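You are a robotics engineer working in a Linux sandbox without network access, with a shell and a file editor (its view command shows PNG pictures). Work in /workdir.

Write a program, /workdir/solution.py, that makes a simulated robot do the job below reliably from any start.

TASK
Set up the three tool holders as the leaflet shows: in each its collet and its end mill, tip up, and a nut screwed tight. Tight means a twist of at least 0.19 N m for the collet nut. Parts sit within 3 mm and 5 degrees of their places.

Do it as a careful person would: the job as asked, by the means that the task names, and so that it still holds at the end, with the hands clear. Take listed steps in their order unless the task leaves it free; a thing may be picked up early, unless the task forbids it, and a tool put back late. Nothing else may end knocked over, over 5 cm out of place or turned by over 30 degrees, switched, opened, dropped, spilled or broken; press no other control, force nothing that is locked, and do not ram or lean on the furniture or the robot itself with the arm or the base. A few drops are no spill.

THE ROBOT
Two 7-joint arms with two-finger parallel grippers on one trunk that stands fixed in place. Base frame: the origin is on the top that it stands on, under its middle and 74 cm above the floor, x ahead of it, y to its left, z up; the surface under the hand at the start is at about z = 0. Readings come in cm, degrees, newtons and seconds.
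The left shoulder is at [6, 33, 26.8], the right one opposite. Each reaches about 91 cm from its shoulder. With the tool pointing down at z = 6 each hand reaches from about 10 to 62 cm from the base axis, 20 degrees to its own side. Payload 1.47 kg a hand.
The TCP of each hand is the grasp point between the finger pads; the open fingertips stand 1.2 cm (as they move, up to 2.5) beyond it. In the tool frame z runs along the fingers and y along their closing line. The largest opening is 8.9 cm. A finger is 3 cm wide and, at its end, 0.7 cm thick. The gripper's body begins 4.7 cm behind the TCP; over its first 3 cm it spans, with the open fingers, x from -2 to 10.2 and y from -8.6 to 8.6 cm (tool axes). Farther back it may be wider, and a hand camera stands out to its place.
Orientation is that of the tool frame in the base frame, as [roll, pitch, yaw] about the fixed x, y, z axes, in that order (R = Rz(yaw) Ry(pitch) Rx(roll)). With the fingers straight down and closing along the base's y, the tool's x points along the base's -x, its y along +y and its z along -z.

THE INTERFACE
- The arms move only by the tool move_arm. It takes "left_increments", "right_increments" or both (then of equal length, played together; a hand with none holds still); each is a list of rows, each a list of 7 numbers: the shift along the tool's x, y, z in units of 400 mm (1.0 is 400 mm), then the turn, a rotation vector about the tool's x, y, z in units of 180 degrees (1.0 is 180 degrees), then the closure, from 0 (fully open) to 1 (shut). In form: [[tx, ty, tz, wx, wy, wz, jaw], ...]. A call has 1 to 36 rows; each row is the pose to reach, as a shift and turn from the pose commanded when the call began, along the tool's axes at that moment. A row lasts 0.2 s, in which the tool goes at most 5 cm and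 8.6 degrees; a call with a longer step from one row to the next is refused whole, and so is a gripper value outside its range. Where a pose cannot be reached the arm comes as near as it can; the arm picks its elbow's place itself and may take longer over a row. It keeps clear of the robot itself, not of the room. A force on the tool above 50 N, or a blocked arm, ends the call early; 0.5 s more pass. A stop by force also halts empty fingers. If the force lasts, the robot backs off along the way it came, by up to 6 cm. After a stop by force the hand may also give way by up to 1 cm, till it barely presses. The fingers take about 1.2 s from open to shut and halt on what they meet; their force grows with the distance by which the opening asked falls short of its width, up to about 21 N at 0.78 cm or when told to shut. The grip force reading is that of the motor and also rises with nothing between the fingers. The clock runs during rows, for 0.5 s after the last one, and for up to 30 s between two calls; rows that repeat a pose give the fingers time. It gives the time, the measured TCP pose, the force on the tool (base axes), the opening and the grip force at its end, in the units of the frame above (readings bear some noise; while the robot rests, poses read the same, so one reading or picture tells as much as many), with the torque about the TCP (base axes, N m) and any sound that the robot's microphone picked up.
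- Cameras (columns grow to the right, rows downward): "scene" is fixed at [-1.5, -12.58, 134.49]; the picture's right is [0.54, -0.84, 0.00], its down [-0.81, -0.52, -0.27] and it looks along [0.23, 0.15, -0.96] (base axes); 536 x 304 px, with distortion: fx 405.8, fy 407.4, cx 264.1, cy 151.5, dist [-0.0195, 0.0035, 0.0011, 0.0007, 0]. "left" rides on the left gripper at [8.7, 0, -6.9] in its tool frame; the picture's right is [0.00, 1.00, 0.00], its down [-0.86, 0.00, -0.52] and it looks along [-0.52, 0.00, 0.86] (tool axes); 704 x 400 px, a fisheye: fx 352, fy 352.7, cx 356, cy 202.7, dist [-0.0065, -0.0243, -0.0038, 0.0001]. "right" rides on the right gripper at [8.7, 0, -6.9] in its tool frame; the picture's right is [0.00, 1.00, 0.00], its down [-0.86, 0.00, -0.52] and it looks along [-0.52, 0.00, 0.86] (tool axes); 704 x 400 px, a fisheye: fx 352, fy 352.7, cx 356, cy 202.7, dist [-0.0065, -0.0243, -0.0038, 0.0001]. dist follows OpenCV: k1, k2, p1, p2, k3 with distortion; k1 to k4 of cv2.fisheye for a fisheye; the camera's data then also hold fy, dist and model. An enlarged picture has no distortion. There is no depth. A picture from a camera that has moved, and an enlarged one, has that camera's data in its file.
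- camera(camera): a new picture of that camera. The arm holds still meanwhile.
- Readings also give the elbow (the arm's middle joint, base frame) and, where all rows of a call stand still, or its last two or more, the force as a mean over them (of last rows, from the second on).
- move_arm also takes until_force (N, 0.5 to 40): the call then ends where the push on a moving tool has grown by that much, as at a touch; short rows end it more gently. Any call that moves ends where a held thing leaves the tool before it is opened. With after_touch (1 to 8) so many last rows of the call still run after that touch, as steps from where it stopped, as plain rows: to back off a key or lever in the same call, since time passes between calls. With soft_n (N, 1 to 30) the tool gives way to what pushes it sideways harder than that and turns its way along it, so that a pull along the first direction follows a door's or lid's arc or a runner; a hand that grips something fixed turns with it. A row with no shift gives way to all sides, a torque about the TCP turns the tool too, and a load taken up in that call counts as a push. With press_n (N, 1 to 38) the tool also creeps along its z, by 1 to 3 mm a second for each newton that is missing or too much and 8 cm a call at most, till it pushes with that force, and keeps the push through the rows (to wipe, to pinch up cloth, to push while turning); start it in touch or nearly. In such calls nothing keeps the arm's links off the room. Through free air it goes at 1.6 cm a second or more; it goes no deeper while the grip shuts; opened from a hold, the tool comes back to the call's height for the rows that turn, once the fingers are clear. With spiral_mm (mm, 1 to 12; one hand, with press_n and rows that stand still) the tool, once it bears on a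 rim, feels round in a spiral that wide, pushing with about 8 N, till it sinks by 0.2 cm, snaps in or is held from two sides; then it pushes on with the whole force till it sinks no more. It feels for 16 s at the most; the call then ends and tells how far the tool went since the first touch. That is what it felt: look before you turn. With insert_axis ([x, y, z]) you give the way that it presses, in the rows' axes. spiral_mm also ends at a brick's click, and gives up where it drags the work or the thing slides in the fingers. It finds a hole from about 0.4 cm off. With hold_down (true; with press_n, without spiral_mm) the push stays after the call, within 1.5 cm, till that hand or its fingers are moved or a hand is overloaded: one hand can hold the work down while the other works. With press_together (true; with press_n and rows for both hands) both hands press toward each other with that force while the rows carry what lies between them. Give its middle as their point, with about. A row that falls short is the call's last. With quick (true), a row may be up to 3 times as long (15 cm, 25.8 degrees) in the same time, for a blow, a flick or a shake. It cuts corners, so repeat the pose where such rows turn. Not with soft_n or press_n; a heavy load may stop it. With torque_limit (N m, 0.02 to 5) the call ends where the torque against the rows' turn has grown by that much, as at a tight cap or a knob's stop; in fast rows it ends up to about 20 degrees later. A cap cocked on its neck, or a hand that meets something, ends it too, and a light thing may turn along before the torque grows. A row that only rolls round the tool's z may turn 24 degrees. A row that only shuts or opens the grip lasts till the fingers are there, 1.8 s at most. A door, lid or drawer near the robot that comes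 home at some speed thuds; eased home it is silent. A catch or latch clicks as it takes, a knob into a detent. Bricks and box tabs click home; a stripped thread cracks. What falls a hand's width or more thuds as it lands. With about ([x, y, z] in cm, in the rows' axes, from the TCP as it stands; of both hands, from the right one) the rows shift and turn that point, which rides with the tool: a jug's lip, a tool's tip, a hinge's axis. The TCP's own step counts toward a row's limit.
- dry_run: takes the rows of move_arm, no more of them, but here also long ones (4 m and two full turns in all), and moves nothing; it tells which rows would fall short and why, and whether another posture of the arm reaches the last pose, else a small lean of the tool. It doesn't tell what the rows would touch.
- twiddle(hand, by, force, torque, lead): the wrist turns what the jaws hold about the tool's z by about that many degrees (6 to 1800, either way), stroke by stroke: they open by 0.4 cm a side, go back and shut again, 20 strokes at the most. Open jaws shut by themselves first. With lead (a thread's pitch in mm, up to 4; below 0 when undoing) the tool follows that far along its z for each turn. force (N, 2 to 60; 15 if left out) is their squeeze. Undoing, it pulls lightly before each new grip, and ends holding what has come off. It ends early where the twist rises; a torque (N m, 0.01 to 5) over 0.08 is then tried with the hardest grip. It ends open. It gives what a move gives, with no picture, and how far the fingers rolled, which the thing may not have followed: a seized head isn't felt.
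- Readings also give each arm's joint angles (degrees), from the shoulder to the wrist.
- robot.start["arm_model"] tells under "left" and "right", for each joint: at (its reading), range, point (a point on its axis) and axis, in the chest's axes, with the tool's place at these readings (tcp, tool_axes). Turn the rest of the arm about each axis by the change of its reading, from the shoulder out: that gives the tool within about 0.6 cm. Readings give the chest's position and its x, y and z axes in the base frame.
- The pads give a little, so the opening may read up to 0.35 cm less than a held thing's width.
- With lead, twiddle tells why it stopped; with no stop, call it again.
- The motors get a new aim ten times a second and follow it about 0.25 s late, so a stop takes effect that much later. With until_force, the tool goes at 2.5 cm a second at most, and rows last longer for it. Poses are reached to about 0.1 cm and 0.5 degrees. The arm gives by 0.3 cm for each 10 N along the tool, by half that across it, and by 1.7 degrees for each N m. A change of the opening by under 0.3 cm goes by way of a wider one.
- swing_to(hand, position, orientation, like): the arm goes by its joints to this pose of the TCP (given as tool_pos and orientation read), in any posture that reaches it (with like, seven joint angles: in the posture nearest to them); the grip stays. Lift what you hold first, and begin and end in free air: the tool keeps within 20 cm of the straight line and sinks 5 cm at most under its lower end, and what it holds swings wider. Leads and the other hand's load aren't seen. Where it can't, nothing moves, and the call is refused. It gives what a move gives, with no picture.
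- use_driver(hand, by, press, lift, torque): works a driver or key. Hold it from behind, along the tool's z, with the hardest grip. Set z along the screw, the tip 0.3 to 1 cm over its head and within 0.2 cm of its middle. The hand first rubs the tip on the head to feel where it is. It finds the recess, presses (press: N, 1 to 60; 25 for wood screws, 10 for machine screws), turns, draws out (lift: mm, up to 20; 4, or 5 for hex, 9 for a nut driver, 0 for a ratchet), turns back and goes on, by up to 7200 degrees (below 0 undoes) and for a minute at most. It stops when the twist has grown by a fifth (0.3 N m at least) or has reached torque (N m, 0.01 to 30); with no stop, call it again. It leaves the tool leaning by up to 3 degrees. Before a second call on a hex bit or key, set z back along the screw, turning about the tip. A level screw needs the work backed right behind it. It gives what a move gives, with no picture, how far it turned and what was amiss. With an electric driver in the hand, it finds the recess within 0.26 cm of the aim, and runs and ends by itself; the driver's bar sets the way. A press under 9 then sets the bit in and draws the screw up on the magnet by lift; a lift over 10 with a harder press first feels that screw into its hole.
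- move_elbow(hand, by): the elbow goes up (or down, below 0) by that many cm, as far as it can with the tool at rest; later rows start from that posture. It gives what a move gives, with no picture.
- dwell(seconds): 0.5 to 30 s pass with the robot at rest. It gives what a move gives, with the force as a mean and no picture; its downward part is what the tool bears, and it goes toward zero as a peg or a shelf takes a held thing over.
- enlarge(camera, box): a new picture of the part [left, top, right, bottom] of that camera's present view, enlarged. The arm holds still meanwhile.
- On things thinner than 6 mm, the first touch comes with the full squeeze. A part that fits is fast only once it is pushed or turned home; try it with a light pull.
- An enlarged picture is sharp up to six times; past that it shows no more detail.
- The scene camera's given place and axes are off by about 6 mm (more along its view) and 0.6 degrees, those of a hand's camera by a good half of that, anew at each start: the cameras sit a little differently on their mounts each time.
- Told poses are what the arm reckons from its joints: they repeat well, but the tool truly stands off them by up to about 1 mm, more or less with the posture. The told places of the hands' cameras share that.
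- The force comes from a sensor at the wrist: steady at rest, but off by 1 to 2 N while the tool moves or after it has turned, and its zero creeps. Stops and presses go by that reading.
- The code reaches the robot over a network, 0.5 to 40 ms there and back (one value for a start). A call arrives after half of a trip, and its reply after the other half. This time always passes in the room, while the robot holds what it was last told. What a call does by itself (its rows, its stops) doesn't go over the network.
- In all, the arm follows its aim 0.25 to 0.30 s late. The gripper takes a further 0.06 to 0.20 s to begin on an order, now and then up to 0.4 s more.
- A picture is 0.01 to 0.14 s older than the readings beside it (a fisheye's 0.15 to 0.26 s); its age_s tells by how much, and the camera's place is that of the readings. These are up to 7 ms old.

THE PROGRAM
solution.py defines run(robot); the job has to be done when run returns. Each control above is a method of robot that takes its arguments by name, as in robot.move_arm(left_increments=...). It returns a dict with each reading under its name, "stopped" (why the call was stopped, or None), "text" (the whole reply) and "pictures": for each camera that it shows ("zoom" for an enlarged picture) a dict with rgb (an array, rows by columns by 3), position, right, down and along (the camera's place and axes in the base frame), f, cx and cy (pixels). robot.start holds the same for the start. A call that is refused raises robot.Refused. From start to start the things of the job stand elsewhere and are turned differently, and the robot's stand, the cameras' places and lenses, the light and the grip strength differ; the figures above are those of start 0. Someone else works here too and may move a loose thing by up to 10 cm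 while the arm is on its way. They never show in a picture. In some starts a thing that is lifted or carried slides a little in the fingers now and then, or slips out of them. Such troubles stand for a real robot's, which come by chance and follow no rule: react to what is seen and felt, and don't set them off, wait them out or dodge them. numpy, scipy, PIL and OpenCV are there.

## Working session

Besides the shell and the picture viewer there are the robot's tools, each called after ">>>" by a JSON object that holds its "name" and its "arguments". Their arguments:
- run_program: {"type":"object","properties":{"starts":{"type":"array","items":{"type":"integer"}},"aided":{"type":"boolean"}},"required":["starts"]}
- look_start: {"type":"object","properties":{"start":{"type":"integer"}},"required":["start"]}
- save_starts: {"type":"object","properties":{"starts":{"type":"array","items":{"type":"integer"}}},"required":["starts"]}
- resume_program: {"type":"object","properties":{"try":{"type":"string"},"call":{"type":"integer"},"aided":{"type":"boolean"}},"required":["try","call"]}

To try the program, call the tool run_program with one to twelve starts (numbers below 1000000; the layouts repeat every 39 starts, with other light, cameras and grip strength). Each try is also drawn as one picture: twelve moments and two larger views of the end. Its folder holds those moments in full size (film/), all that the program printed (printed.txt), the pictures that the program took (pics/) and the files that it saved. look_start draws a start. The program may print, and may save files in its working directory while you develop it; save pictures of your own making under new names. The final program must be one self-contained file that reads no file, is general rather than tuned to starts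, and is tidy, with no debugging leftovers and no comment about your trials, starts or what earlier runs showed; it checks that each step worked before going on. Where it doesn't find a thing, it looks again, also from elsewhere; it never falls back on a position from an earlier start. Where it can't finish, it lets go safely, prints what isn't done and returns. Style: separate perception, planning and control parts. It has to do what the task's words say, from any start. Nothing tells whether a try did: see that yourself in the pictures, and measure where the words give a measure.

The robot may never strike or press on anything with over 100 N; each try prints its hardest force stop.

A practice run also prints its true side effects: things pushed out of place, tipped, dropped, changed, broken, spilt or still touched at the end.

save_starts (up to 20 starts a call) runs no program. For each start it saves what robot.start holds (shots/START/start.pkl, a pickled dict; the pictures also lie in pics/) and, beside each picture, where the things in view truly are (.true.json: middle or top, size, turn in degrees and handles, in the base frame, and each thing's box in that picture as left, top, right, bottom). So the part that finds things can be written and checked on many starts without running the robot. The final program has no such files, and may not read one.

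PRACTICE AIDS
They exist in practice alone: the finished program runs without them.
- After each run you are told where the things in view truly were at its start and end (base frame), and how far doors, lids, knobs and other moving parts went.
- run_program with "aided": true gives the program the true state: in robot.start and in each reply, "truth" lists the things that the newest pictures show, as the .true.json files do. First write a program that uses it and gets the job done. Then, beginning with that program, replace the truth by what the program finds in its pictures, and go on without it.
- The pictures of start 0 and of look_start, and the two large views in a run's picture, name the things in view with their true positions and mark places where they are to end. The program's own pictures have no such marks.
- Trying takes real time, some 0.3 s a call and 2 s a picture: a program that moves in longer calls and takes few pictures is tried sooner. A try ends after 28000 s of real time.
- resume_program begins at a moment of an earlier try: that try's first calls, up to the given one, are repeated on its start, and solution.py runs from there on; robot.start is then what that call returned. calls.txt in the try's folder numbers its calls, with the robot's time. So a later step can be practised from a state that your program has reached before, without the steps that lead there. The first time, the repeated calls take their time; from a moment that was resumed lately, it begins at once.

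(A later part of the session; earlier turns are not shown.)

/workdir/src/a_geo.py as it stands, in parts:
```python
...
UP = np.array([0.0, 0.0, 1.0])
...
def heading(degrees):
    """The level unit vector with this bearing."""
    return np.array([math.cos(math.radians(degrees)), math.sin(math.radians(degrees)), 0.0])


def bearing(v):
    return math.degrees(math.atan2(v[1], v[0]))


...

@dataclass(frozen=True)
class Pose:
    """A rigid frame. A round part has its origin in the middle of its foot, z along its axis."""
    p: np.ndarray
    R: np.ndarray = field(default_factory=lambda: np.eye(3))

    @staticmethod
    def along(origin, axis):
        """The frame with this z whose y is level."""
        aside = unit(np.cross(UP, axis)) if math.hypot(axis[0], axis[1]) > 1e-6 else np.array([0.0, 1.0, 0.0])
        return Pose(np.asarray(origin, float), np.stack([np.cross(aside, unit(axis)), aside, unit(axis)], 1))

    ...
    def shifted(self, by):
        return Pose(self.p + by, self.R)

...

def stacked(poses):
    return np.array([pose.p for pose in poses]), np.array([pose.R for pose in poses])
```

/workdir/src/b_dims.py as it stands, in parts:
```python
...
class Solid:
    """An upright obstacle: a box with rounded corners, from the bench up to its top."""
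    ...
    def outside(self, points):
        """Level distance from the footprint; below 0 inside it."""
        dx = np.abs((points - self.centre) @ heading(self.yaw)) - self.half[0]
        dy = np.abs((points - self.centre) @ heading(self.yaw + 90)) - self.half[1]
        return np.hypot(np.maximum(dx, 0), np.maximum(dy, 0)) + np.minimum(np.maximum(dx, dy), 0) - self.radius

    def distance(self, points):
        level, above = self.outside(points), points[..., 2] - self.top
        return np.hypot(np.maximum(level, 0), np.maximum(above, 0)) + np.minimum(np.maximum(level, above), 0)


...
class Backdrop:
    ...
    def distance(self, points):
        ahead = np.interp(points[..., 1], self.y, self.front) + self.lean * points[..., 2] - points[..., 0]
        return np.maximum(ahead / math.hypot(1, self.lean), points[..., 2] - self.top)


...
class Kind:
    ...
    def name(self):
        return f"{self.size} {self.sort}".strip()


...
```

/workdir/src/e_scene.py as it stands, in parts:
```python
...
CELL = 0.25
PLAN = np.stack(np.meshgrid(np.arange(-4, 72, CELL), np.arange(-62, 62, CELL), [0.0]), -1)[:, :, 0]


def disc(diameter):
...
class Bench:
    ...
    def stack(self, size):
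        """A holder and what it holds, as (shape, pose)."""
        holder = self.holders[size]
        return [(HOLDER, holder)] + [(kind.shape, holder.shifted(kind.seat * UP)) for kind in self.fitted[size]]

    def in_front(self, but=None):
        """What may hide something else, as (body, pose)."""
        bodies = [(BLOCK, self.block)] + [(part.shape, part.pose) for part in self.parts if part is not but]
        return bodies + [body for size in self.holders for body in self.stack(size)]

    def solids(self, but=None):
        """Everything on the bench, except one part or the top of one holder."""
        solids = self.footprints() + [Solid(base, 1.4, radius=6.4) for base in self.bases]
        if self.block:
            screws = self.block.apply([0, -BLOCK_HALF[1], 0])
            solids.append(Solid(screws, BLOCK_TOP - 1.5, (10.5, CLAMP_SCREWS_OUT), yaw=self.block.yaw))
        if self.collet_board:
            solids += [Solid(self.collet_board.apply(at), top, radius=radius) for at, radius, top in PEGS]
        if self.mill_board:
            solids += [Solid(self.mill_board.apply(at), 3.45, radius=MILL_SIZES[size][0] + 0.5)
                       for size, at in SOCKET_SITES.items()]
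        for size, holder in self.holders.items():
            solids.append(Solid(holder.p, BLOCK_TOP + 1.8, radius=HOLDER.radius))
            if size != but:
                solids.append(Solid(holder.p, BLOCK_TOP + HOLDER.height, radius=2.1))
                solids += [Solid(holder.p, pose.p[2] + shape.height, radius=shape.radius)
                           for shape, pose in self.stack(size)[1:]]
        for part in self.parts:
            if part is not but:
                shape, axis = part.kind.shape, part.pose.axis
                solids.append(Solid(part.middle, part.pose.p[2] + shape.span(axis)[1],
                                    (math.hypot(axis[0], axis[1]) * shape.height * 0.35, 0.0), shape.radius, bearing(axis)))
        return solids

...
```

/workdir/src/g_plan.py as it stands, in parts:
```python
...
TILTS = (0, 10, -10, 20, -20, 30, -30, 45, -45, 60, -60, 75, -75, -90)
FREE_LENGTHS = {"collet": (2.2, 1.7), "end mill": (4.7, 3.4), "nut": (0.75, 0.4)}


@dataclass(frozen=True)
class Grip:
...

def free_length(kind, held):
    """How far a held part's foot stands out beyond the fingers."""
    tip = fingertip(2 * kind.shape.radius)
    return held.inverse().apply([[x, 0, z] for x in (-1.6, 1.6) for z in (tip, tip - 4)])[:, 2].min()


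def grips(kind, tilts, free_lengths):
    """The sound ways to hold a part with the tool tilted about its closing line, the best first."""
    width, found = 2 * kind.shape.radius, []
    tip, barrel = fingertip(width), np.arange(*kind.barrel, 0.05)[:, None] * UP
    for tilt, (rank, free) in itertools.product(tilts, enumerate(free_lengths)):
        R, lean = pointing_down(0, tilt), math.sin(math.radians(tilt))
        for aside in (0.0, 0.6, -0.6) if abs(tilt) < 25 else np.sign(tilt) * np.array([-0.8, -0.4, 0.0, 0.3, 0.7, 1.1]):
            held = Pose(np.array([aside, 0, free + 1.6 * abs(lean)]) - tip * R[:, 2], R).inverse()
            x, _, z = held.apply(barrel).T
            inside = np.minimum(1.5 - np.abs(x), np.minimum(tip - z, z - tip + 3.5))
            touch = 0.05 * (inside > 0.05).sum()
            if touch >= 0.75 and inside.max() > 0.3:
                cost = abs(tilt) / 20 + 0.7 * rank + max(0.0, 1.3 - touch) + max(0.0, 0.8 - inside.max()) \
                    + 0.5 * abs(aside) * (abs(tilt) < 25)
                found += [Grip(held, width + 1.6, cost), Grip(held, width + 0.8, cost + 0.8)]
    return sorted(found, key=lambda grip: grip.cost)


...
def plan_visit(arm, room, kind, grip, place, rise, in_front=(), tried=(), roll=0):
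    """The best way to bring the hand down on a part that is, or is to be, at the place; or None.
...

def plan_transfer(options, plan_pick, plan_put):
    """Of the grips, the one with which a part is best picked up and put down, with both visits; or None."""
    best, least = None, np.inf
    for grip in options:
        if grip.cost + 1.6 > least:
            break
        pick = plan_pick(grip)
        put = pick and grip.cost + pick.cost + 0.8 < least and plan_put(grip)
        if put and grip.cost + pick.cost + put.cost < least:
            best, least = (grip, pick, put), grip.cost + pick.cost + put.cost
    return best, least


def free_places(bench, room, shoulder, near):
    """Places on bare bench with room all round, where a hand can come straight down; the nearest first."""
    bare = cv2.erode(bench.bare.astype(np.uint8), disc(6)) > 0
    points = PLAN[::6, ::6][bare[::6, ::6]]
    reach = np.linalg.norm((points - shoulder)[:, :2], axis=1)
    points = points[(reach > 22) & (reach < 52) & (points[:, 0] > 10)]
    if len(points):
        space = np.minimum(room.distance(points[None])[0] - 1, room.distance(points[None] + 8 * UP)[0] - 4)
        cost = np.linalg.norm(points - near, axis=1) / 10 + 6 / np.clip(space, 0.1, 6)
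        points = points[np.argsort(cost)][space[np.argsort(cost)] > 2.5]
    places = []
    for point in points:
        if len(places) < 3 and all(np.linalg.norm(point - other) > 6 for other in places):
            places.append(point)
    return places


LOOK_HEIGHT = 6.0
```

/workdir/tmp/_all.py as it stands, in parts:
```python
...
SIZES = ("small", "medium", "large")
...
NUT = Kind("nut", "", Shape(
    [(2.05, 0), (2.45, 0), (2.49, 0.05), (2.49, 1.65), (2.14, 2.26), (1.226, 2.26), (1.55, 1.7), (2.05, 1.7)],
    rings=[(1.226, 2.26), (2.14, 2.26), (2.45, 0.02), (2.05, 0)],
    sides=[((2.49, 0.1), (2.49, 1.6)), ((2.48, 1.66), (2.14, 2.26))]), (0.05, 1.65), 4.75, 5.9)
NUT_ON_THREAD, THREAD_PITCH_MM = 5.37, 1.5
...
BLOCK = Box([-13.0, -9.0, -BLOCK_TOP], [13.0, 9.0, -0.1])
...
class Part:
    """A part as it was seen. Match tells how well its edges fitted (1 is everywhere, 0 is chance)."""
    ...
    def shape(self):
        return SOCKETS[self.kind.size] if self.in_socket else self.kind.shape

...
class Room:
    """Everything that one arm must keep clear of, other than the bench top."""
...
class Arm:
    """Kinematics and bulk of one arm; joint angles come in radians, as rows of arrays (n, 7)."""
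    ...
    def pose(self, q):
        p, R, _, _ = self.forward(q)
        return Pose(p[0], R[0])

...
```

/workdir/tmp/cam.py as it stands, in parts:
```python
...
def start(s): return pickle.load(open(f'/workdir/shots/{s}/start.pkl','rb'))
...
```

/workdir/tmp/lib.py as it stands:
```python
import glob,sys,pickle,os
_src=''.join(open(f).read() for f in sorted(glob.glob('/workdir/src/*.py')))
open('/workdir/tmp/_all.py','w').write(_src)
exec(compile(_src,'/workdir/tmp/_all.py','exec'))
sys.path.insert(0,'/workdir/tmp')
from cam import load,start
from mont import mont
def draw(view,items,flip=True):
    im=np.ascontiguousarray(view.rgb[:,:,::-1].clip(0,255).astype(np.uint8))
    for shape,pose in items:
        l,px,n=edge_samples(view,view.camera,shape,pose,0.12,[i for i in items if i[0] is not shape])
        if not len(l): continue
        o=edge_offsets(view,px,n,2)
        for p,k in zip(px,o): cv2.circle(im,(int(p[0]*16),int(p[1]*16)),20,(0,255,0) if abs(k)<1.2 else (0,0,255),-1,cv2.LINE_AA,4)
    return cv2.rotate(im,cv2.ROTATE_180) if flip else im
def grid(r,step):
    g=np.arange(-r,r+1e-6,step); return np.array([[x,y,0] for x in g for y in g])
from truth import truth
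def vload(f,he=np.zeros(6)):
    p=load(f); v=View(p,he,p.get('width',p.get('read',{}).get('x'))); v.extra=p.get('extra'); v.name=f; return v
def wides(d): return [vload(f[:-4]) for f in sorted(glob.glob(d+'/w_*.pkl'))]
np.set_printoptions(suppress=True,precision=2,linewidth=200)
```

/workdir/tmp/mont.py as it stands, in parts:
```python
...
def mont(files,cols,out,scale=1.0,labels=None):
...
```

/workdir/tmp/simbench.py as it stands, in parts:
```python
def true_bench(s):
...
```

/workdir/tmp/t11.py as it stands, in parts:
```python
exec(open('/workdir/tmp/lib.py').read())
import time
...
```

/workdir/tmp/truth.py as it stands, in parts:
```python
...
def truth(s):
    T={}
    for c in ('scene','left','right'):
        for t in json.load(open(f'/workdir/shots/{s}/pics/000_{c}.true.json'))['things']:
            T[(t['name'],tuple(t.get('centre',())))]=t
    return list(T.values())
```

View /workdir/start0/pics/000_scene.png

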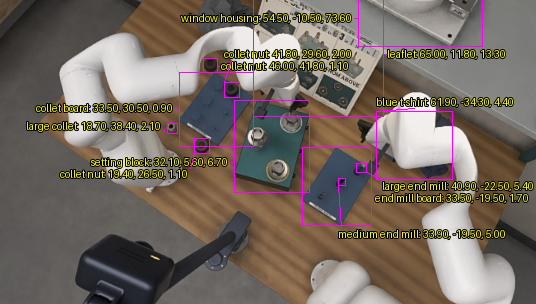

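```bash
cd /workdir && ls; ls runs; ls runs/011_start34 runs/010_start0; cat tmp/exp2.py tmp/base.py tmp/cam.py tmp/truth.py tmp/mont.py; python -c "
import sys; sys.path.insert(0,'tmp')
from truth import truth
for t in truth(34): print(t)
"
```

```text
pics
runs
shots
solution.py
src
start0
tmp
002_start1
004_start0
005_start0
006_start4
007_start0
008_start0
009_start0
010_start0
011_start14
011_start34
011_start38
011_start9
runs/010_start0:
calls.txt
film
film.png
n_end.pkl
n_end.png
n_hov.pkl
n_hov.png
n_near.pkl
n_near.png
n_on.pkl
n_on.png
n_pre.pkl
n_pre.png
pics
printed.txt
solution.py

runs/011_start34:
calls.txt
film
film.png
pics
printed.txt
solution.py
truth.pkl
w_L0.pkl
w_L0.png
w_L1.pkl
w_L1.png
w_L2.pkl
w_L2.png
w_L3.pkl
w_L3.png
w_R0.pkl
w_R0.png
w_R1.pkl
w_R1.png
w_R2.pkl
w_R2.png
z_L1_1.pkl
z_L1_1.png
z_L1_7.pkl
z_L1_7.png
z_L1_9.pkl
z_L1_9.png
z_L2_1.pkl
z_L2_1.png
z_L2_3.pkl
z_L2_3.png
z_L2_5.pkl
z_L2_5.png
z_L2_7.pkl
z_L2_7.png
z_L2_8.pkl
z_L2_8.png
z_L2_9.pkl
z_L2_9.png
z_L3_3.pkl
z_L3_3.png
z_L3_5.pkl
z_L3_5.png
z_L3_8.pkl
z_L3_8.png
z_R1_2.pkl
z_R1_2.png
z_R1_4.pkl
z_R1_4.png
z_R2_2.pkl
z_R2_2.png
z_R2_4.pkl
z_R2_4.png
z_R2_6.pkl
z_R2_6.png
def run(robot):
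    np.set_printoptions(suppress=True,precision=3)
    b=Bot(robot); h='right'; b.jaw['left']=J(5); print(list(robot.start.keys())[-6:])
    he=np.array([-0.229,0.453,-0.08,-0.002,0.003,0.003]); H=np.array([30.38,10.85,7.4])
    b.go(h,b.p[h],jaw=J(3),hold=1); b.show(h,'open'); b.go(h,b.p[h]+[0,0,8]); b.go(h,[34,-25,27])
    h='left'; b.go(h,[46,41.8,20],down(90),jaw=J(7)); b.go(h,[46,41.8,9],hold=4)
    v=Vw(b,h,[46,41.8,1],3.5,'n_pre',he); p,s=loc(v,NUT,Pose(np.array([46,41.8,0]))); print(p.p,s)
    b.go(h,p.p+[0,0,.6+2.26],hold=1); b.go(h,b.p[h],jaw=1); b.show(h,'grip'); held=Pose(b.p[h],b.R[h]).inverse()*p
    b.go(h,b.p[h]+[0,0,20]); b.go(h,[H[0],H[1],22.9],hold=4); b.show(h,'hover')
    v=Vw(b,h,[H[0],H[1],17],6,'n_hov',he); c,s=loc(v,NUT,v.tool*held); hp,s2=loc(v,HOLDER,Pose(H),.5,[(NUT,c)]); print('inhand',v.tool.inverse().apply(c.p),held.p,s,'holder',hp.p,s2)
    tgt=b.p[h]+hp.at(5.9)-c.p; print('tcp with nut foot at rim',tgt)
    b.go(h,tgt+[0,0,1.5],hold=3); Vw(b,h,[H[0],H[1],15],4.5,'n_near',he)
    for d in (-.5,0,.3,.6,1,1.3):
        b.go(h,tgt-[0,0,d],step=.2,hold=2,until_force=5); b.show(h,f'ins{d}')
        if b.last['stopped']: break
    tr(b,'nut'); Vw(b,h,[H[0],H[1],14],4.5,'n_on',he)
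    for k in range(8):
        r=robot.twiddle(hand=h,by=360,lead=1.5,torque=0.3); b.last=r; b.show(h,'tw'); print([l for l in r['text'].split('\n') if not l.startswith(('left_','right_','chest','time'))],r['left_joint angles']); tr(b,'nut')
        if r['stopped']: break
    b.sync(h); Vw(b,h,[H[0],H[1],14],4.5,'n_end',he)
import numpy as np, cv2, json, pickle, math, time
from scipy.spatial.transform import Rotation as Rot
def Rof(o): return Rot.from_euler('xyz',o,degrees=True).as_matrix()
def down(yaw,pitch=0):
    return Rot.from_euler('z',yaw,degrees=True).as_matrix()@Rot.from_euler('y',-pitch,degrees=True).as_matrix()@np.diag([-1.,1,-1])
class Bot:
    def __init__(s,robot):
        s.r=robot; s.last=robot.start
        s.p={h:np.array(s.last[h+'_tool_pos'],float) for h in('left','right')}
        s.R={h:Rof(s.last[h+'_orientation']) for h in('left','right')}
        s.jaw={h:0.0 for h in('left','right')}
        s.n=0
    def sync(s,h):
        s.p[h]=np.array(s.last[h+'_tool_pos'],float); s.R[h]=Rof(s.last[h+'_orientation'])
    def go(s,h,p,R=None,jaw=None,step=4.0,astep=8.0,hold=0,**kw):
        p=np.array(p,float); R=s.R[h] if R is None else R; jaw=s.jaw[h] if jaw is None else jaw
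        while True:
            d=s.R[h].T@(p-s.p[h]); w=Rot.from_matrix(s.R[h].T@R).as_rotvec(degrees=True)
            n=int(max(1,math.ceil(np.linalg.norm(d)/step),math.ceil(np.linalg.norm(w)/astep)))
            m=min(n,36-hold)
            rows=[list(d*k/n/40)+list(w*k/n/180)+[jaw] for k in range(1,m+1)]
            rows+= [rows[-1]]*hold
            s.last=s.r.move_arm(**{h+'_increments':[[float(x) for x in r] for r in rows]},**kw)
            s.jaw[h]=jaw
            if s.last['stopped']:
                s.sync(h); print('stopped',s.last['stopped']); break
            s.p[h]=s.p[h]+s.R[h]@d*m/n; s.R[h]=s.R[h]@Rot.from_rotvec(w*m/n,degrees=True).as_matrix()
            if m==n: break
        return s.last
    def show(s,h,tag=''):
        l=s.last
        print(tag,'t',l['time_s'],'pos',l[h+'_tool_pos'],'ori',l[h+'_orientation'],'F',l[h+'_force'],'M',l[h+'_moment'],'w',l[h+'_gripper_width'],'ff',l[h+'_finger_force'],'stop',l['stopped'])
    def save(s,pic,name):
        cv2.imwrite(name+'.png',pic['rgb'][:,:,::-1]); pickle.dump({**{k:v for k,v in pic.items() if k!='rgb'},'read':{k:v for k,v in s.last.items() if k.startswith(('left_','right_'))}},open(name+'.pkl','wb'))
    def cam(s,c,name=None):
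        r=s.r.camera(camera=c); pic=r['pictures'][c]
        if name: s.save(pic,name)
        return pic
    def zoom(s,c,box,name=None):
        r=s.r.enlarge(camera=c,box=[int(b) for b in box]); pic=r['pictures']['zoom']
        if name: s.save(pic,name)
        return pic
CAMP=np.array([8.7,0,-6.9])
def fish_px(pic,P):
    d=np.array(P,float)-pic['position']; x,y,z=d@pic['right'],d@pic['down'],d@pic['along']
    r=math.hypot(x,y); th=math.atan2(r,z); k=pic['dist']
    td=th*(1+k[0]*th**2+k[1]*th**4+k[2]*th**6+k[3]*th**8)
    return pic['cx']+pic['f']*td*x/max(r,1e-9), pic['cy']+pic['fy']*td*y/max(r,1e-9)
def zoom_at(b,h,P,half,name):
    pic=dict(f=352.,fy=352.7,cx=356.,cy=202.7,dist=[-0.0065,-0.0243,-0.0038,0.0001]); R=Rof(b.last[h+'_orientation'])
    pic['position']=np.array(b.last[h+'_tool_pos'])+R@CAMP
    pic['right']=R@[0,1,0]; pic['down']=R@[-.857,0,-.516]; pic['along']=R@[-.516,0,.857]
    u,v=fish_px(pic,P); r=half/np.linalg.norm(P-pic['position'])*352
    return b.zoom(h,[max(0,u-r),max(0,v-r),min(704,u+r),min(400,v+r)],name)
import numpy as np, cv2, pickle, math
def load(f):
    p=pickle.load(open(f+'.pkl','rb')); p['rgb']=cv2.imread(f+'.png')[:,:,::-1].copy(); return p
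def start(s): return pickle.load(open(f'/workdir/shots/{s}/start.pkl','rb'))
def proj(p,P):
    P=np.asarray(P,float); d=P-p['position']; x,y,z=d@p['right'],d@p['down'],d@p['along']
    m=p.get('model')
    if m=='fisheye':
        r=np.hypot(x,y); th=np.arctan2(r,z); k=p['dist']; td=th*(1+k[0]*th**2+k[1]*th**4+k[2]*th**6+k[3]*th**8)
        return np.stack([p['cx']+p['f']*td*x/r,p['cy']+p['fy']*td*y/r],-1)
    x,y=x/z,y/z
    if m=='radial':
        k=p['dist']; r2=x*x+y*y; s=1+k[0]*r2+k[1]*r2**2
        x,y=x*s+2*k[2]*x*y+k[3]*(r2+2*x*x),y*s+k[2]*(r2+2*y*y)+2*k[3]*x*y
    return np.stack([p['cx']+p['f']*x,p['cy']+p.get('fy',p['f'])*y],-1)
def ray(p,uv):
    uv=np.asarray(uv,float).reshape(-1,1,2); K=np.array([[p['f'],0,p['cx']],[0,p.get('fy',p['f']),p['cy']],[0,0,1]])
    m=p.get('model')
    if m=='fisheye': n=cv2.fisheye.undistortPoints(uv,K,np.array(p['dist']))
    else: n=cv2.undistortPoints(uv,K,np.array(p['dist']) if m else None)
    n=n.reshape(-1,2); d=n[:,:1]*p['right']+n[:,1:]*p['down']+p['along']
    return d/np.linalg.norm(d,axis=1,keepdims=True)
def onz(p,uv,z):
    d=ray(p,uv); return p['position']+d*((z-p['position'][2])/d[:,2:])
import json
def truth(s):
    T={}
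    for c in ('scene','left','right'):
        for t in json.load(open(f'/workdir/shots/{s}/pics/000_{c}.true.json'))['things']:
            T[(t['name'],tuple(t.get('centre',())))]=t
    return list(T.values())
import cv2,numpy as np,sys
def mont(files,cols,out,scale=1.0,labels=None):
    ims=[cv2.imread(f) if isinstance(f,str) else f for f in files]
    h=max(i.shape[0] for i in ims); w=max(i.shape[1] for i in ims)
    rows=(len(ims)+cols-1)//cols
    M=np.zeros((rows*h,cols*w,3),np.uint8)
    for k,i in enumerate(ims):
        i=i.copy()
        if labels: cv2.putText(i,str(labels[k]),(4,16),0,0.55,(0,255,255),2)
        M[k//cols*h:k//cols*h+i.shape[0],k%cols*w:k%cols*w+i.shape[1]]=i
    if scale!=1: M=cv2.resize(M,None,fx=scale,fy=scale,interpolation=cv2.INTER_AREA if scale<1 else cv2.INTER_CUBIC)
    cv2.imwrite(out,M)
{'name': 'setting block', 'centre': [35.6, -4.7, 6.7], 'size': [26.0, 19.1, 13.3], 'yaw': 109.0, 'tilt': 0, 'foot_top_z': [0.0, 13.3], 'box': [416, -61, 683, 207]}
{'name': 'small collet', 'centre': [17.6, 26.3, 2.1], 'size': [3.0, 3.0, 4.1], 'yaw': -67.0, 'tilt': 0, 'foot_top_z': [0.0, 4.1], 'box': [685, 1, 702, 29]}
{'name': 'small end mill', 'centre': [26.9, -26.5, 4.6], 'size': [0.8, 0.8, 7.5], 'yaw': -90.0, 'tilt': 0, 'foot_top_z': [0.8, 8.3], 'box': [357, -19, 367, -6]}
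{'name': 'medium collet', 'centre': [28.3, 32.7, 1.5], 'size': [3.0, 3.0, 4.1], 'yaw': -180.0, 'tilt': 90, 'foot_top_z': [-0.4, 3.3], 'box': [700, 69, 723, 102]}
{'name': 'medium end mill', 'centre': [33.9, -29.5, 5.0], 'size': [1.2, 1.2, 8.3], 'yaw': -90.0, 'tilt': 0, 'foot_top_z': [0.8, 9.1], 'box': [319, 54, 337, 75]}
{'name': 'large collet', 'centre': [34.0, 33.5, 1.5], 'size': [3.0, 3.0, 4.1], 'yaw': 2.0, 'tilt': 90, 'foot_top_z': [-0.4, 3.3], 'box': [699, 103, 719, 130]}
{'name': 'large end mill', 'centre': [40.9, -32.5, 5.4], 'size': [1.6, 1.6, 9.2], 'yaw': -90.0, 'tilt': 0, 'foot_top_z': [0.8, 10.0], 'box': [285, 120, 312, 161]}
{'name': 'collet nut', 'centre': [25.9, 15.9, 2.0], 'size': [5.0, 5.0, 2.2], 'yaw': 162.0, 'tilt': 3, 'foot_top_z': [0.8, 3.3], 'box': [647, 17, 690, 74]}
{'name': 'collet nut', 'centre': [41.5, 30.1, 1.7], 'size': [5.0, 5.0, 2.2], 'yaw': -20.0, 'tilt': 14, 'foot_top_z': [-0.2, 3.6], 'box': [682, 136, 704, 171]}
{'name': 'collet nut', 'centre': [47.4, 19.6, 1.1], 'size': [5.0, 5.0, 2.2], 'yaw': 107.0, 'tilt': 0, 'foot_top_z': [0.0, 2.3], 'box': [638, 162, 665, 197]}
{'name': 'end mill board', 'centre': [33.5, -29.5, 1.7], 'size': [15.0, 22.0, 3.4], 'yaw': -90.0, 'tilt': 0, 'foot_top_z': [0.0, 3.4], 'box': [238, -48, 418, 152]}
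{'name': 'blue t-shirt', 'centre': [61.9, -44.3, 4.4], 'corners': [[50.5, -34.2, 3.9], [52.1, -53.7, 0.2], [70.6, -51.5, 4.7], [67.7, -33.5, 1.3]], 'top_z': 14.2, 'own_corners': [[61.8, -32.0, 0.2], [62.6, -46.2, 0.1], [52.3, -34.1, 0.1], [67.6, -37.1, 0.1]], 'lies_open': 0.13, 'neck': [58.5, -57.9, 0.5], 'box': [152, 198, 325, 355]}
{'name': 'collet board', 'centre': [33.5, 20.5, 0.9], 'size': [17.0, 22.0, 1.8], 'yaw': -90.0, 'tilt': 0, 'foot_top_z': [0.0, 1.8], 'box': [598, -9, 726, 175]}
{'name': 'leaflet', 'centre': [64.0, 0.9, 13.3], 'size': [42.0, 19.3, 26.5], 'yaw': -95.0, 'tilt': 0, 'foot_top_z': [0.0, 26.5], 'box': [388, 207, 696, 471]}
```

```bash
cd /workdir && python -c "
import sys; sys.path.insert(0,'tmp')
from mont import mont
mont(['runs/011_start34/w_%s.png'%k for k in ('L0','L1','L2','L3','R0','R2')],2,'tmp/a.png',1.0)"; cat runs/010_start0/printed.txt | cut -c1-260 | head -50; cat runs/011_start34/calls.txt | tail -5
```

```text
["right joints allow a turn about the tool's z of", 'chest position', 'chest axes', 'truth', 'pictures', 'arm_model']
open t 92.1 pos [30.32, 10.79, 17.39] ori [-180.0, -0.1, 89.9] F [0.0, -0.1, -0.2] M [0.01, -0.01, 0.0] w 3.0 ff 0.1 stop None
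[46.026 41.727  0.073] 0.9711538461538461
grip t 102.5 pos [46.05, 41.66, 2.93] ori [180.0, -0.2, -90.2] F [0.3, 0.5, 0.3] M [-0.09, 0.03, 0.01] w 4.95 ff 20.9 stop None
hover t 108.2 pos [30.37, 10.84, 22.97] ori [180.0, -0.1, -90.2] F [0.2, 0.0, -1.5] M [-0.02, 0.03, 0.0] w 4.95 ff 21.1 stop None
inhand [-0.054 -0.011  2.858] [0.   0.   2.86] 0.9144144144144144 holder [30.404 10.835  7.384] 0.8
tcp with nut foot at rim [30.323 10.806 16.077]
ins-0.5 t 112.1 pos [30.35, 10.83, 16.66] ori [180.0, -0.1, -90.2] F [-0.2, 0.1, -1.1] M [-0.01, -0.02, 0.0] w 4.95 ff 21.3 stop None
ins0 t 113.6 pos [30.37, 10.82, 16.17] ori [180.0, -0.1, -90.2] F [0.3, 0.1, -1.7] M [-0.02, 0.04, 0.0] w 4.95 ff 21.3 stop None
ins0.3 t 115.0 pos [30.35, 10.78, 15.87] ori [180.0, -0.1, -90.1] F [-0.2, -0.5, -1.3] M [-0.02, -0.01, 0.0] w 4.95 ff 20.6 stop None
stopped stopped in row 4 (left hand): the force on the tool changed by as much as was asked; the commanded pose now lies on the row's line, as far along as the tool got
ins0.6 t 116.3 pos [30.34, 10.78, 15.7] ori [180.0, -0.1, -90.2] F [-0.3, -0.2, 0.1] M [0.01, 0.05, -0.01] w 4.95 ff 20.1 stop stopped in row 4 (left hand): the force on the tool changed by as much as was asked; the commanded pose now lies on the row's line, a
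   truth {'name': 'collet nut', 'centre': [30.4, 10.8, 13.9], 'size': [5.0, 5.0, 2.2], 'yaw': -173.0, 'tilt': 0, 'foot_top_z': [12.8, 15.0]}
tw t 146.9 pos [30.33, 10.85, 15.54] ori [179.9, 0.0, -90.5] F [0.2, 0.3, 0.1] M [-0.04, 0.03, 0.0] w 7.49 ff 0.1 stop None
['fingers rolled: 360.0', 'strokes: 4'] [67.9, -24.2, -25.3, 151.0, -12.7, 51.9, -38.0]
   truth {'name': 'collet nut', 'centre': [30.4, 10.8, 13.7], 'size': [5.0, 5.0, 2.2], 'yaw': -170.0, 'tilt': 0, 'foot_top_z': [12.6, 14.9]}
tw t 177.7 pos [30.36, 10.82, 15.48] ori [179.5, -0.2, -90.5] F [0.1, 0.2, 0.1] M [-0.02, 0.01, 0.0] w 7.36 ff 0.0 stop None
['fingers rolled: 360.0', 'strokes: 4'] [68.3, -23.9, -25.9, 150.8, -12.4, 51.9, -38.4]
   truth {'name': 'collet nut', 'centre': [30.4, 10.8, 13.6], 'size': [5.0, 5.0, 2.2], 'yaw': -170.0, 'tilt': 0, 'foot_top_z': [12.5, 14.7]}
tw t 208.3 pos [30.38, 10.84, 15.4] ori [178.3, -0.3, -90.7] F [0.0, 0.2, 0.3] M [-0.03, -0.01, 0.0] w 7.36 ff 0.0 stop None
['fingers rolled: 360.0', 'strokes: 4'] [69.6, -23.4, -27.6, 150.1, -11.7, 52.5, -39.5]
   truth {'name': 'collet nut', 'centre': [30.4, 10.8, 13.4], 'size': [5.0, 5.0, 2.2], 'yaw': -170.0, 'tilt': 0, 'foot_top_z': [12.3, 14.6]}
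tw t 246.1 pos [30.41, 10.9, 15.33] ori [177.8, 0.0, -90.4] F [-0.3, 0.5, 0.2] M [-0.06, -0.04, 0.01] w 7.39 ff 0.0 stop the twist at the wrist rose to the torque asked for
['fingers rolled: 332.0', 'strokes: 5', 'stopped: the twist at the wrist rose to the torque asked for'] [60.6, -21.5, -19.0, 149.9, -6.8, 52.3, -43.2]
   truth {'name': 'collet nut', 'centre': [30.4, 10.8, 13.3], 'size': [5.0, 5.0, 2.2], 'yaw': -170.0, 'tilt': 0, 'foot_top_z': [12.2, 14.4]}
35 23.0 s dwell
36 23.0 s camera
37 23.1 s enlarge
38 23.2 s enlarge
39 23.3 s enlarge
```

View /workdir/tmp/a.png

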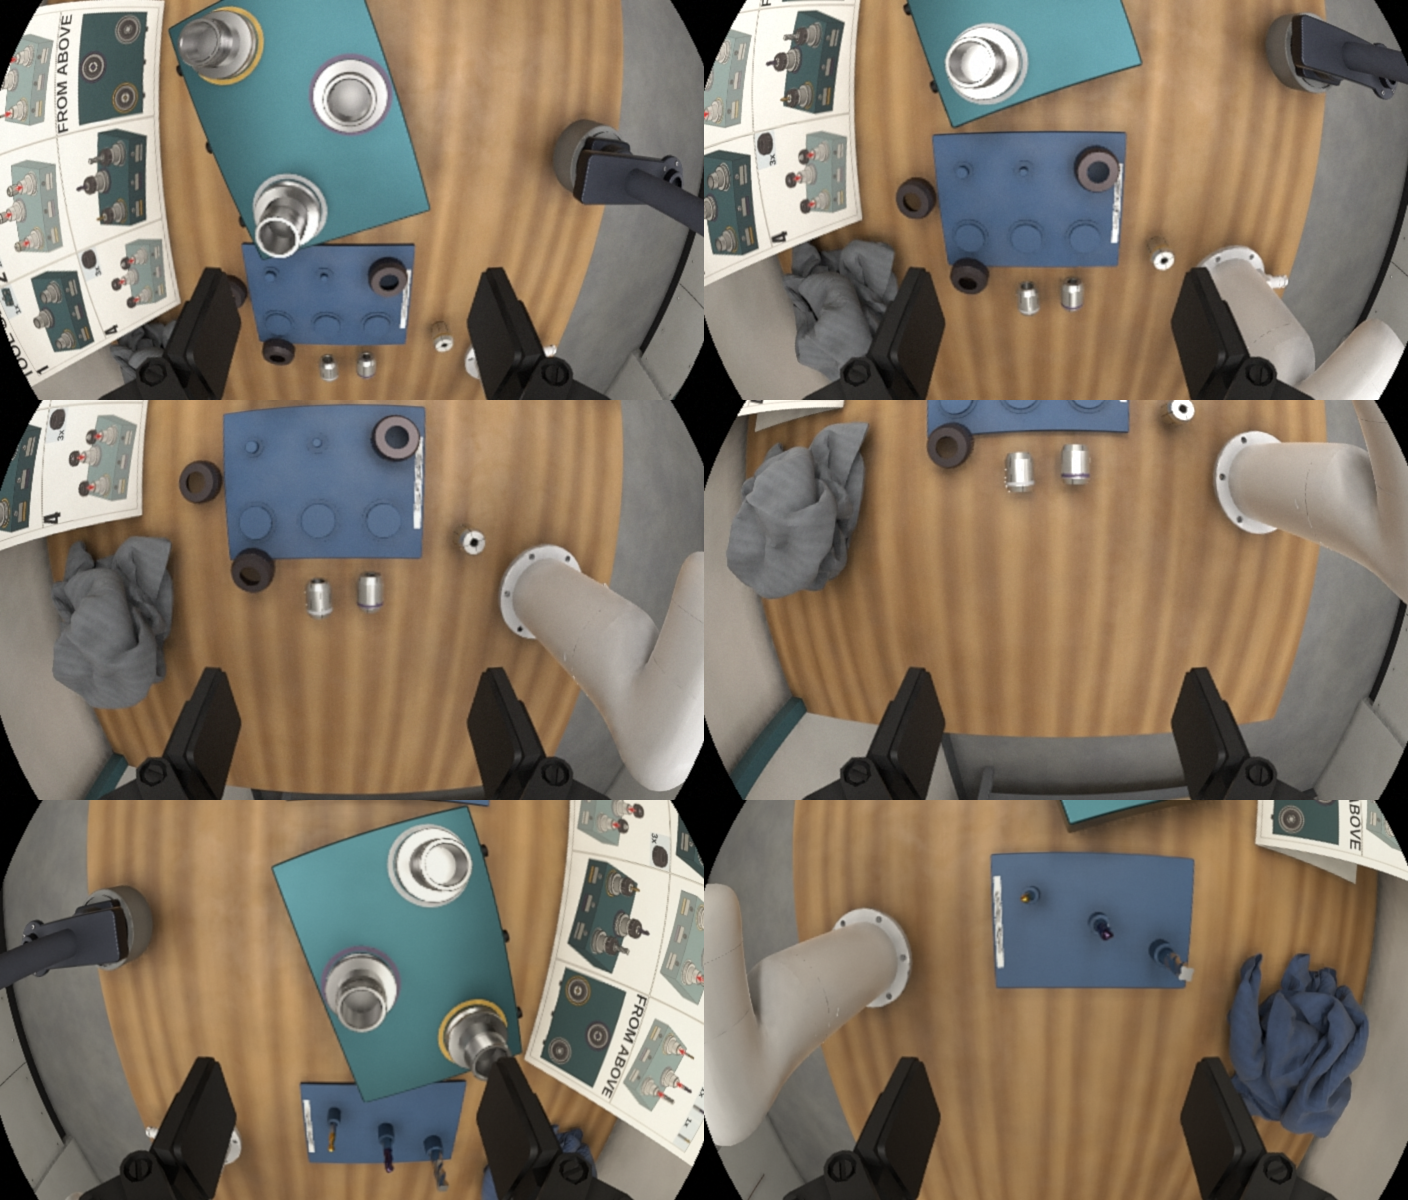

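```bash
cd /workdir && ls runs/004_start0 runs/005_start0 runs/004_start0/pics | head -60; grep -n -i "leaflet" -r tmp/*.py | head
```

```text
runs/004_start0:
calls.txt
film
film.png
lf.pkl
lf.png
lf2.pkl
lf2.png
lf_00.pkl
lf_00.png
lf_01.pkl
lf_01.png
lf_10.pkl
lf_10.png
lf_11.pkl
lf_11.png
lf_20.pkl
lf_20.png
lf_21.pkl
lf_21.png
lf_z.pkl
lf_z.png
pics
printed.txt
solution.py

runs/004_start0/pics:
000_left.json
000_left.png
000_right.json
000_right.png
000_scene.json
000_scene.png
002_left.json
002_left.png
003_zoom.json
003_zoom.png
004_zoom.json
004_zoom.png
006_left.json
006_left.png
007_zoom.json
007_zoom.png
008_zoom.json
008_zoom.png
009_zoom.json
009_zoom.png
010_zoom.json
010_zoom.png
011_zoom.json
011_zoom.png
012_zoom.json
012_zoom.png

runs/005_start0:
back0.pkl
back0.png
back0z.pkl
back0z.png
back1.pkl
tmp/simbench.py:8:    if 'leaflet' in N:
tmp/simbench.py:9:        l=N['leaflet']; a=heading(l['yaw']+90); c=np.array(l['centre'])-a*9.65; y=np.arange(-62,62.)
```

```bash
cd /workdir && python -c "
import cv2
a=cv2.imread('runs/004_start0/lf_z.png'); print(a.shape); cv2.imwrite('tmp/a.png',cv2.rotate(a,cv2.ROTATE_180))"
```

```text
(704, 704, 3)
```

View /workdir/tmp/a.png

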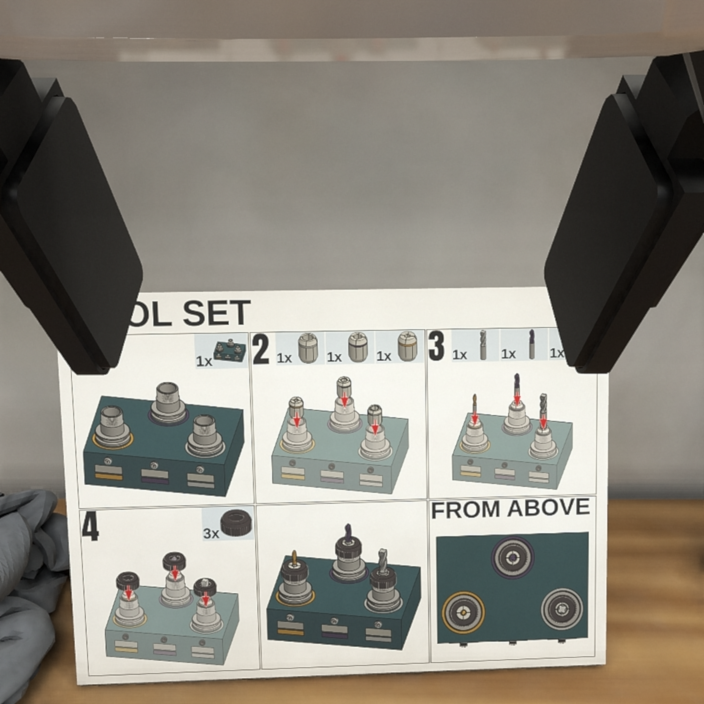

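```bash
cd /workdir && python - <<'EOF'
import re
def sub(f,a,b,n=1):
    s=open(f).read(); assert a in s,(f,a); open(f,'w').write(s.replace(a,b,n))
sub('src/a_geo.py','''def stacked(poses):''','''def carried(pose, old, new):
    """Where the pose ends up if it rides along with a round part that goes from old to new without spinning."""
    swing = Rotation.align_vectors([new.axis], [old.axis])[0].as_matrix()
    return Pose(new.p + swing @ (pose.p - old.p), swing @ pose.R)


def stacked(poses):''')
sub('src/e_scene.py','''    def solids(self, but=None):
        """Everything on the bench, except one part or the top of one holder."""
''','''    def stack_top(self, size):
        return max(pose.p[2] + shape.height for shape, pose in self.stack(size))

    def solids(self, *but):
        """Everything on the bench, except the parts and the tops of the holders (by size) that are named."""
        if not self.holders:
            return [UNSURVEYED]
''')
sub('src/e_scene.py','if size != but:','if size not in but:')
sub('src/e_scene.py','''            if part is not but:
                shape, axis''','''            if part not in but:
                shape, axis''')
sub('src/e_scene.py','''[0.0]), -1)[:, :, 0]
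''','''[0.0]), -1)[:, :, 0]
UNSURVEYED = Solid(np.array([35.0, 0, 0]), 20.0, (20.0, 60.0))
''')
sub('src/e_scene.py','''    def in_front(self, but=None):
        """What may hide something else, as (body, pose)."""
        bodies = [(BLOCK, self.block)] + [(part.shape, part.pose) for part in self.parts if part is not but]
        return bodies + [body for size in self.holders for body in self.stack(size)]
''','''    def in_front(self, *but):
        """What may hide something else, as (body, pose); except the parts and holders (by size) that are named."""
        bodies = [(BLOCK, self.block)] + [(part.shape, part.pose) for part in self.parts if part not in but]
        return bodies + [body for size in self.holders if size not in but for body in self.stack(size)]
''')
s=open('src/g_plan.py').read()
s=s.replace('\n\nLOOK_HEIGHT = 6.0\n','')
s=s.replace('''FREE_LENGTHS = {"collet": (2.2, 1.7), "end mill": (4.7, 3.4), "nut": (0.75, 0.4)}
''','''FREE_LENGTHS = {"collet": (2.2, 1.7), "end mill": (4.7, 3.4), "nut": (0.75, 0.4)}
LOOSE_FREE_LENGTHS = {"collet": (1.0, 0.45), "end mill": (3.4, 2.2), "nut": (0.4, 0.15, -0.7)}
LOOK_HEIGHT = 6.0
''')
s=s.replace('''def free_length(kind, held):''','''@dataclass(frozen=True)
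class Move:
    """How a part gets from where it is into its holder or, if a place is given, to that place on the way."""
    grip: Grip
    pick: Visit
    put: Visit
    place: Pose
    cost: float


def free_length(kind, held):''')
s=s.replace('''def grips(kind, tilts, free_lengths):
    """The sound ways to hold a part with the tool tilted about its closing line, the best first."""''','''def release_height(kind, held):
    """How far above the block a part's foot is let go: where it comes to rest, unless the fingers cannot follow."""
    return NUT_ON_THREAD if kind is NUT else max(kind.seat, kind.mouth - free_length(kind, held) + 0.25)


def grips(kind, free_lengths, before, after):
    """The sound ways to hold a part that leans by these angles before and after, the best first.

    The tool may be tilted against the part about its closing line.
    """''')
s=s.replace('itertools.product(tilts, enumerate(free_lengths))','itertools.product(TILTS, enumerate(free_lengths))')
s=s.replace('''        for aside in (0.0, 0.6''','''        off_upright = np.abs(np.minimum([before, after], 180 - np.array([before, after])) - abs(tilt))
        for aside in (0.0, 0.6''')
s=s.replace('''cost = abs(tilt) / 20 + 0.7 * rank''','''cost = (off_upright / 50 + (off_upright / 70) ** 2).sum() + 0.7 * rank''')
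a=s.index('def plan_transfer'); b=s.index('def free_places')
s=s[:a]+s[b:]
s+='''

class MovePlanner:
    """Plans how one arm brings one part toward the holder of a size. Tool poses that were tried are avoided."""

    def __init__(self, bench, arm, capsules, part, size, tried):
        self.bench, self.arm, self.part, self.kind, self.size, self.tried = bench, arm, part, part.kind, size, tried
        self.at_part = Room(bench.solids(part), bench.backdrop, capsules)
        self.at_holder = Room(bench.solids(part, size), bench.backdrop, capsules)
        self.top = max(bench.stack_top(size) for size in SIZES) + 2.0

    def pick(self, grip):
        rise = max(self.top - self.part.pose.p[2], LOOK_HEIGHT + 2)
        return plan_visit(self.arm, self.at_part, self.kind, grip, self.part.pose, (LOOK_HEIGHT + 1, rise),
                          [(BLOCK, self.bench.block)], self.tried)

    def put(self, grip, place=None):
        if place:
            return plan_visit(self.arm, self.at_part, self.kind, grip, place, (LOOK_HEIGHT, self.top))
        place = self.bench.holders[self.size].shifted(release_height(self.kind, grip.held) * UP)
        rise = self.bench.stack_top(self.size) + 1.5 - place.p[2], self.top + 1.0 - place.p[2]
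        return plan_visit(self.arm, self.at_holder, self.kind, grip, place, rise, tried=self.tried)

    def transfer(self, options, places, bound):
        """The best move with one of the grips to the first of the places that it suits, if it costs less than bound."""
        best = None
        for grip in options:
            if grip.cost + 1.8 > bound:
                break
            pick = self.pick(grip)
            for place in places if pick and grip.cost + pick.cost + 0.8 < bound else ():
                put = self.put(grip, place)
                if put and grip.cost + pick.cost + put.cost < bound:
                    best = Move(grip, pick, put, place, grip.cost + pick.cost + put.cost)
                    bound = best.cost
                    break
        return best

    def best(self):
        """Straight into the holder; or, where that is awkward, first upright or else lying on a free place."""
        kind, tilt, sort = self.kind, self.part.pose.tilt, self.kind.sort
        best = self.transfer(grips(kind, FREE_LENGTHS[sort], tilt, 0), [None], 10.0) if tilt < 135 else None
        if best and best.cost < 6.0:
            return best
        spots = free_places(self.bench, self.at_part, self.arm.shoulder, self.part.middle)
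        if sort != "end mill" and tilt < 135:
            places = [Pose(spot) for spot in spots]
            best = self.transfer(grips(kind, LOOSE_FREE_LENGTHS[sort], tilt, 0), places, best.cost - 1.5 if best else 9.0) or best
        if best is None:
            axes = [heading(bearing(spot - self.arm.shoulder) + by) for spot in spots for by in (90, -90)]
            places = [Pose.along(spot + kind.shape.radius * UP - axis * kind.shape.height / 2, axis)
                      for spot, axis in zip(np.repeat(spots, 2, axis=0), axes)]
            best = self.transfer(grips(kind, LOOSE_FREE_LENGTHS[sort], tilt, 90), places, 10.0)
        return best
'''
open('src/g_plan.py','w').write(s)
EOF
cat > tmp/t12.py <<'EOF'
exec(open('/workdir/tmp/lib.py').read()); exec(open('/workdir/tmp/simbench.py').read())
import time
st=start(0); A={k:Arm(st,k) for k in('left','right')}
for s in map(int,sys.argv[1:]):
    B=true_bench(s); t0=time.time(); out=[]
    B.bare=(B.backdrop.distance(PLAN)>0)&(PLAN[...,0]>0)&(np.abs(PLAN[...,1])<55)
    for so in B.solids(): B.bare&=so.outside(PLAN)>0
    for part in sorted(B.parts,key=lambda p:['collet','end mill','nut'].index(p.kind.sort)):
        k=part.kind; size=k.size or [z for z in SIZES if NUT not in B.fitted[z]][0]
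        arm=A['right' if k.sort=='end mill' else 'left']
        for step in range(3):
            m=MovePlanner(B,arm,[],part,size,[]).best(); B.parts.remove(part)
            if m is None: out.append(f'{k.name} NONE {part.middle}'); break
            g=m.grip
            if m.cost>4.7 or m.place or step: out.append(f"{k.name[:8]} r{np.linalg.norm((part.middle-arm.shoulder)[:2]):.0f} t{part.pose.tilt:.0f} {'->%.0f'%m.place.tilt if m.place else ''} gt{math.degrees(math.asin(-g.held.axis[0])):.0f} fr{free_length(k,g.held):.1f} o{g.opening-2*k.shape.radius:.1f} c{g.cost:.1f}+{m.pick.cost:.1f}+{m.put.cost:.1f}")
            if not m.place: break
            part=Part(k,m.place,1); B.parts.append(part)
        B.fitted[size].append(k)
    print(s,'%.0fs'%(time.time()-t0),' | '.join(out),flush=True)
EOF
python tmp/t12.py 9 12 13 19 20 22 > tmp/o1.txt 2>&1 & python tmp/t12.py 34 38 7 18 1 33 > tmp/o2.txt 2>&1; wait; cat tmp/o1.txt tmp/o2.txt
```

```text
9 7s large co r32 t90  gt75 fr1.7 o1.6 c3.8+1.8+1.6
12 6s medium c r44 t90 ->90 gt75 fr0.5 o0.8 c2.4+2.0+0.9 | medium c r48 t90  gt75 fr2.2 o1.6 c3.4+1.0+1.7
13 8s medium c r46 t90  gt75 fr2.2 o1.6 c3.4+1.4+2.0
19 15s medium c r41 t90 ->90 gt-90 fr0.5 o1.6 c0.8+2.4+1.2 | medium c r27 t90 ->0 gt45 fr1.0 o1.6 c2.7+1.7+1.1 | medium c r22 t0  gt-0 fr2.2 o1.6 c0.1+1.8+0.7
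20 7s large co r30 t90  gt-75 fr2.2 o1.6 c3.4+1.0+2.1
22 6s nut r10 t12  gt45 fr0.4 o1.6 c3.2+1.6+1.1
34 13s medium c r22 t90 ->0 gt45 fr1.0 o1.6 c2.7+2.4+0.9 | medium c r24 t0  gt-0 fr2.2 o1.6 c0.1+1.2+0.7 | large co r28 t90  gt75 fr2.2 o1.6 c3.4+1.3+1.8
38 14s small co r22 t90 ->0 gt45 fr1.0 o1.6 c2.7+2.2+0.9 | small co r23 t0  gt-0 fr2.2 o1.6 c0.1+1.4+0.7 | medium c r38 t46 ->0 gt45 fr1.0 o1.6 c2.1+1.3+1.4 | medium c r43 t0  gt-0 fr2.2 o1.6 c0.1+0.7+0.7 | nut r12 t0  gt30 fr0.4 o1.6 c2.6+1.2+0.9
7 5s nut r19 t0  gt20 fr0.4 o1.6 c2.4+1.6+0.7
18 7s nut r14 t11  gt30 fr0.4 o1.6 c2.3+2.6+0.7
1 5s nut r18 t11  gt45 fr0.4 o1.6 c3.2+1.7+1.0
33 4s nut r12 t12  gt45 fr0.4 o1.6 c3.2+1.4+1.0
```

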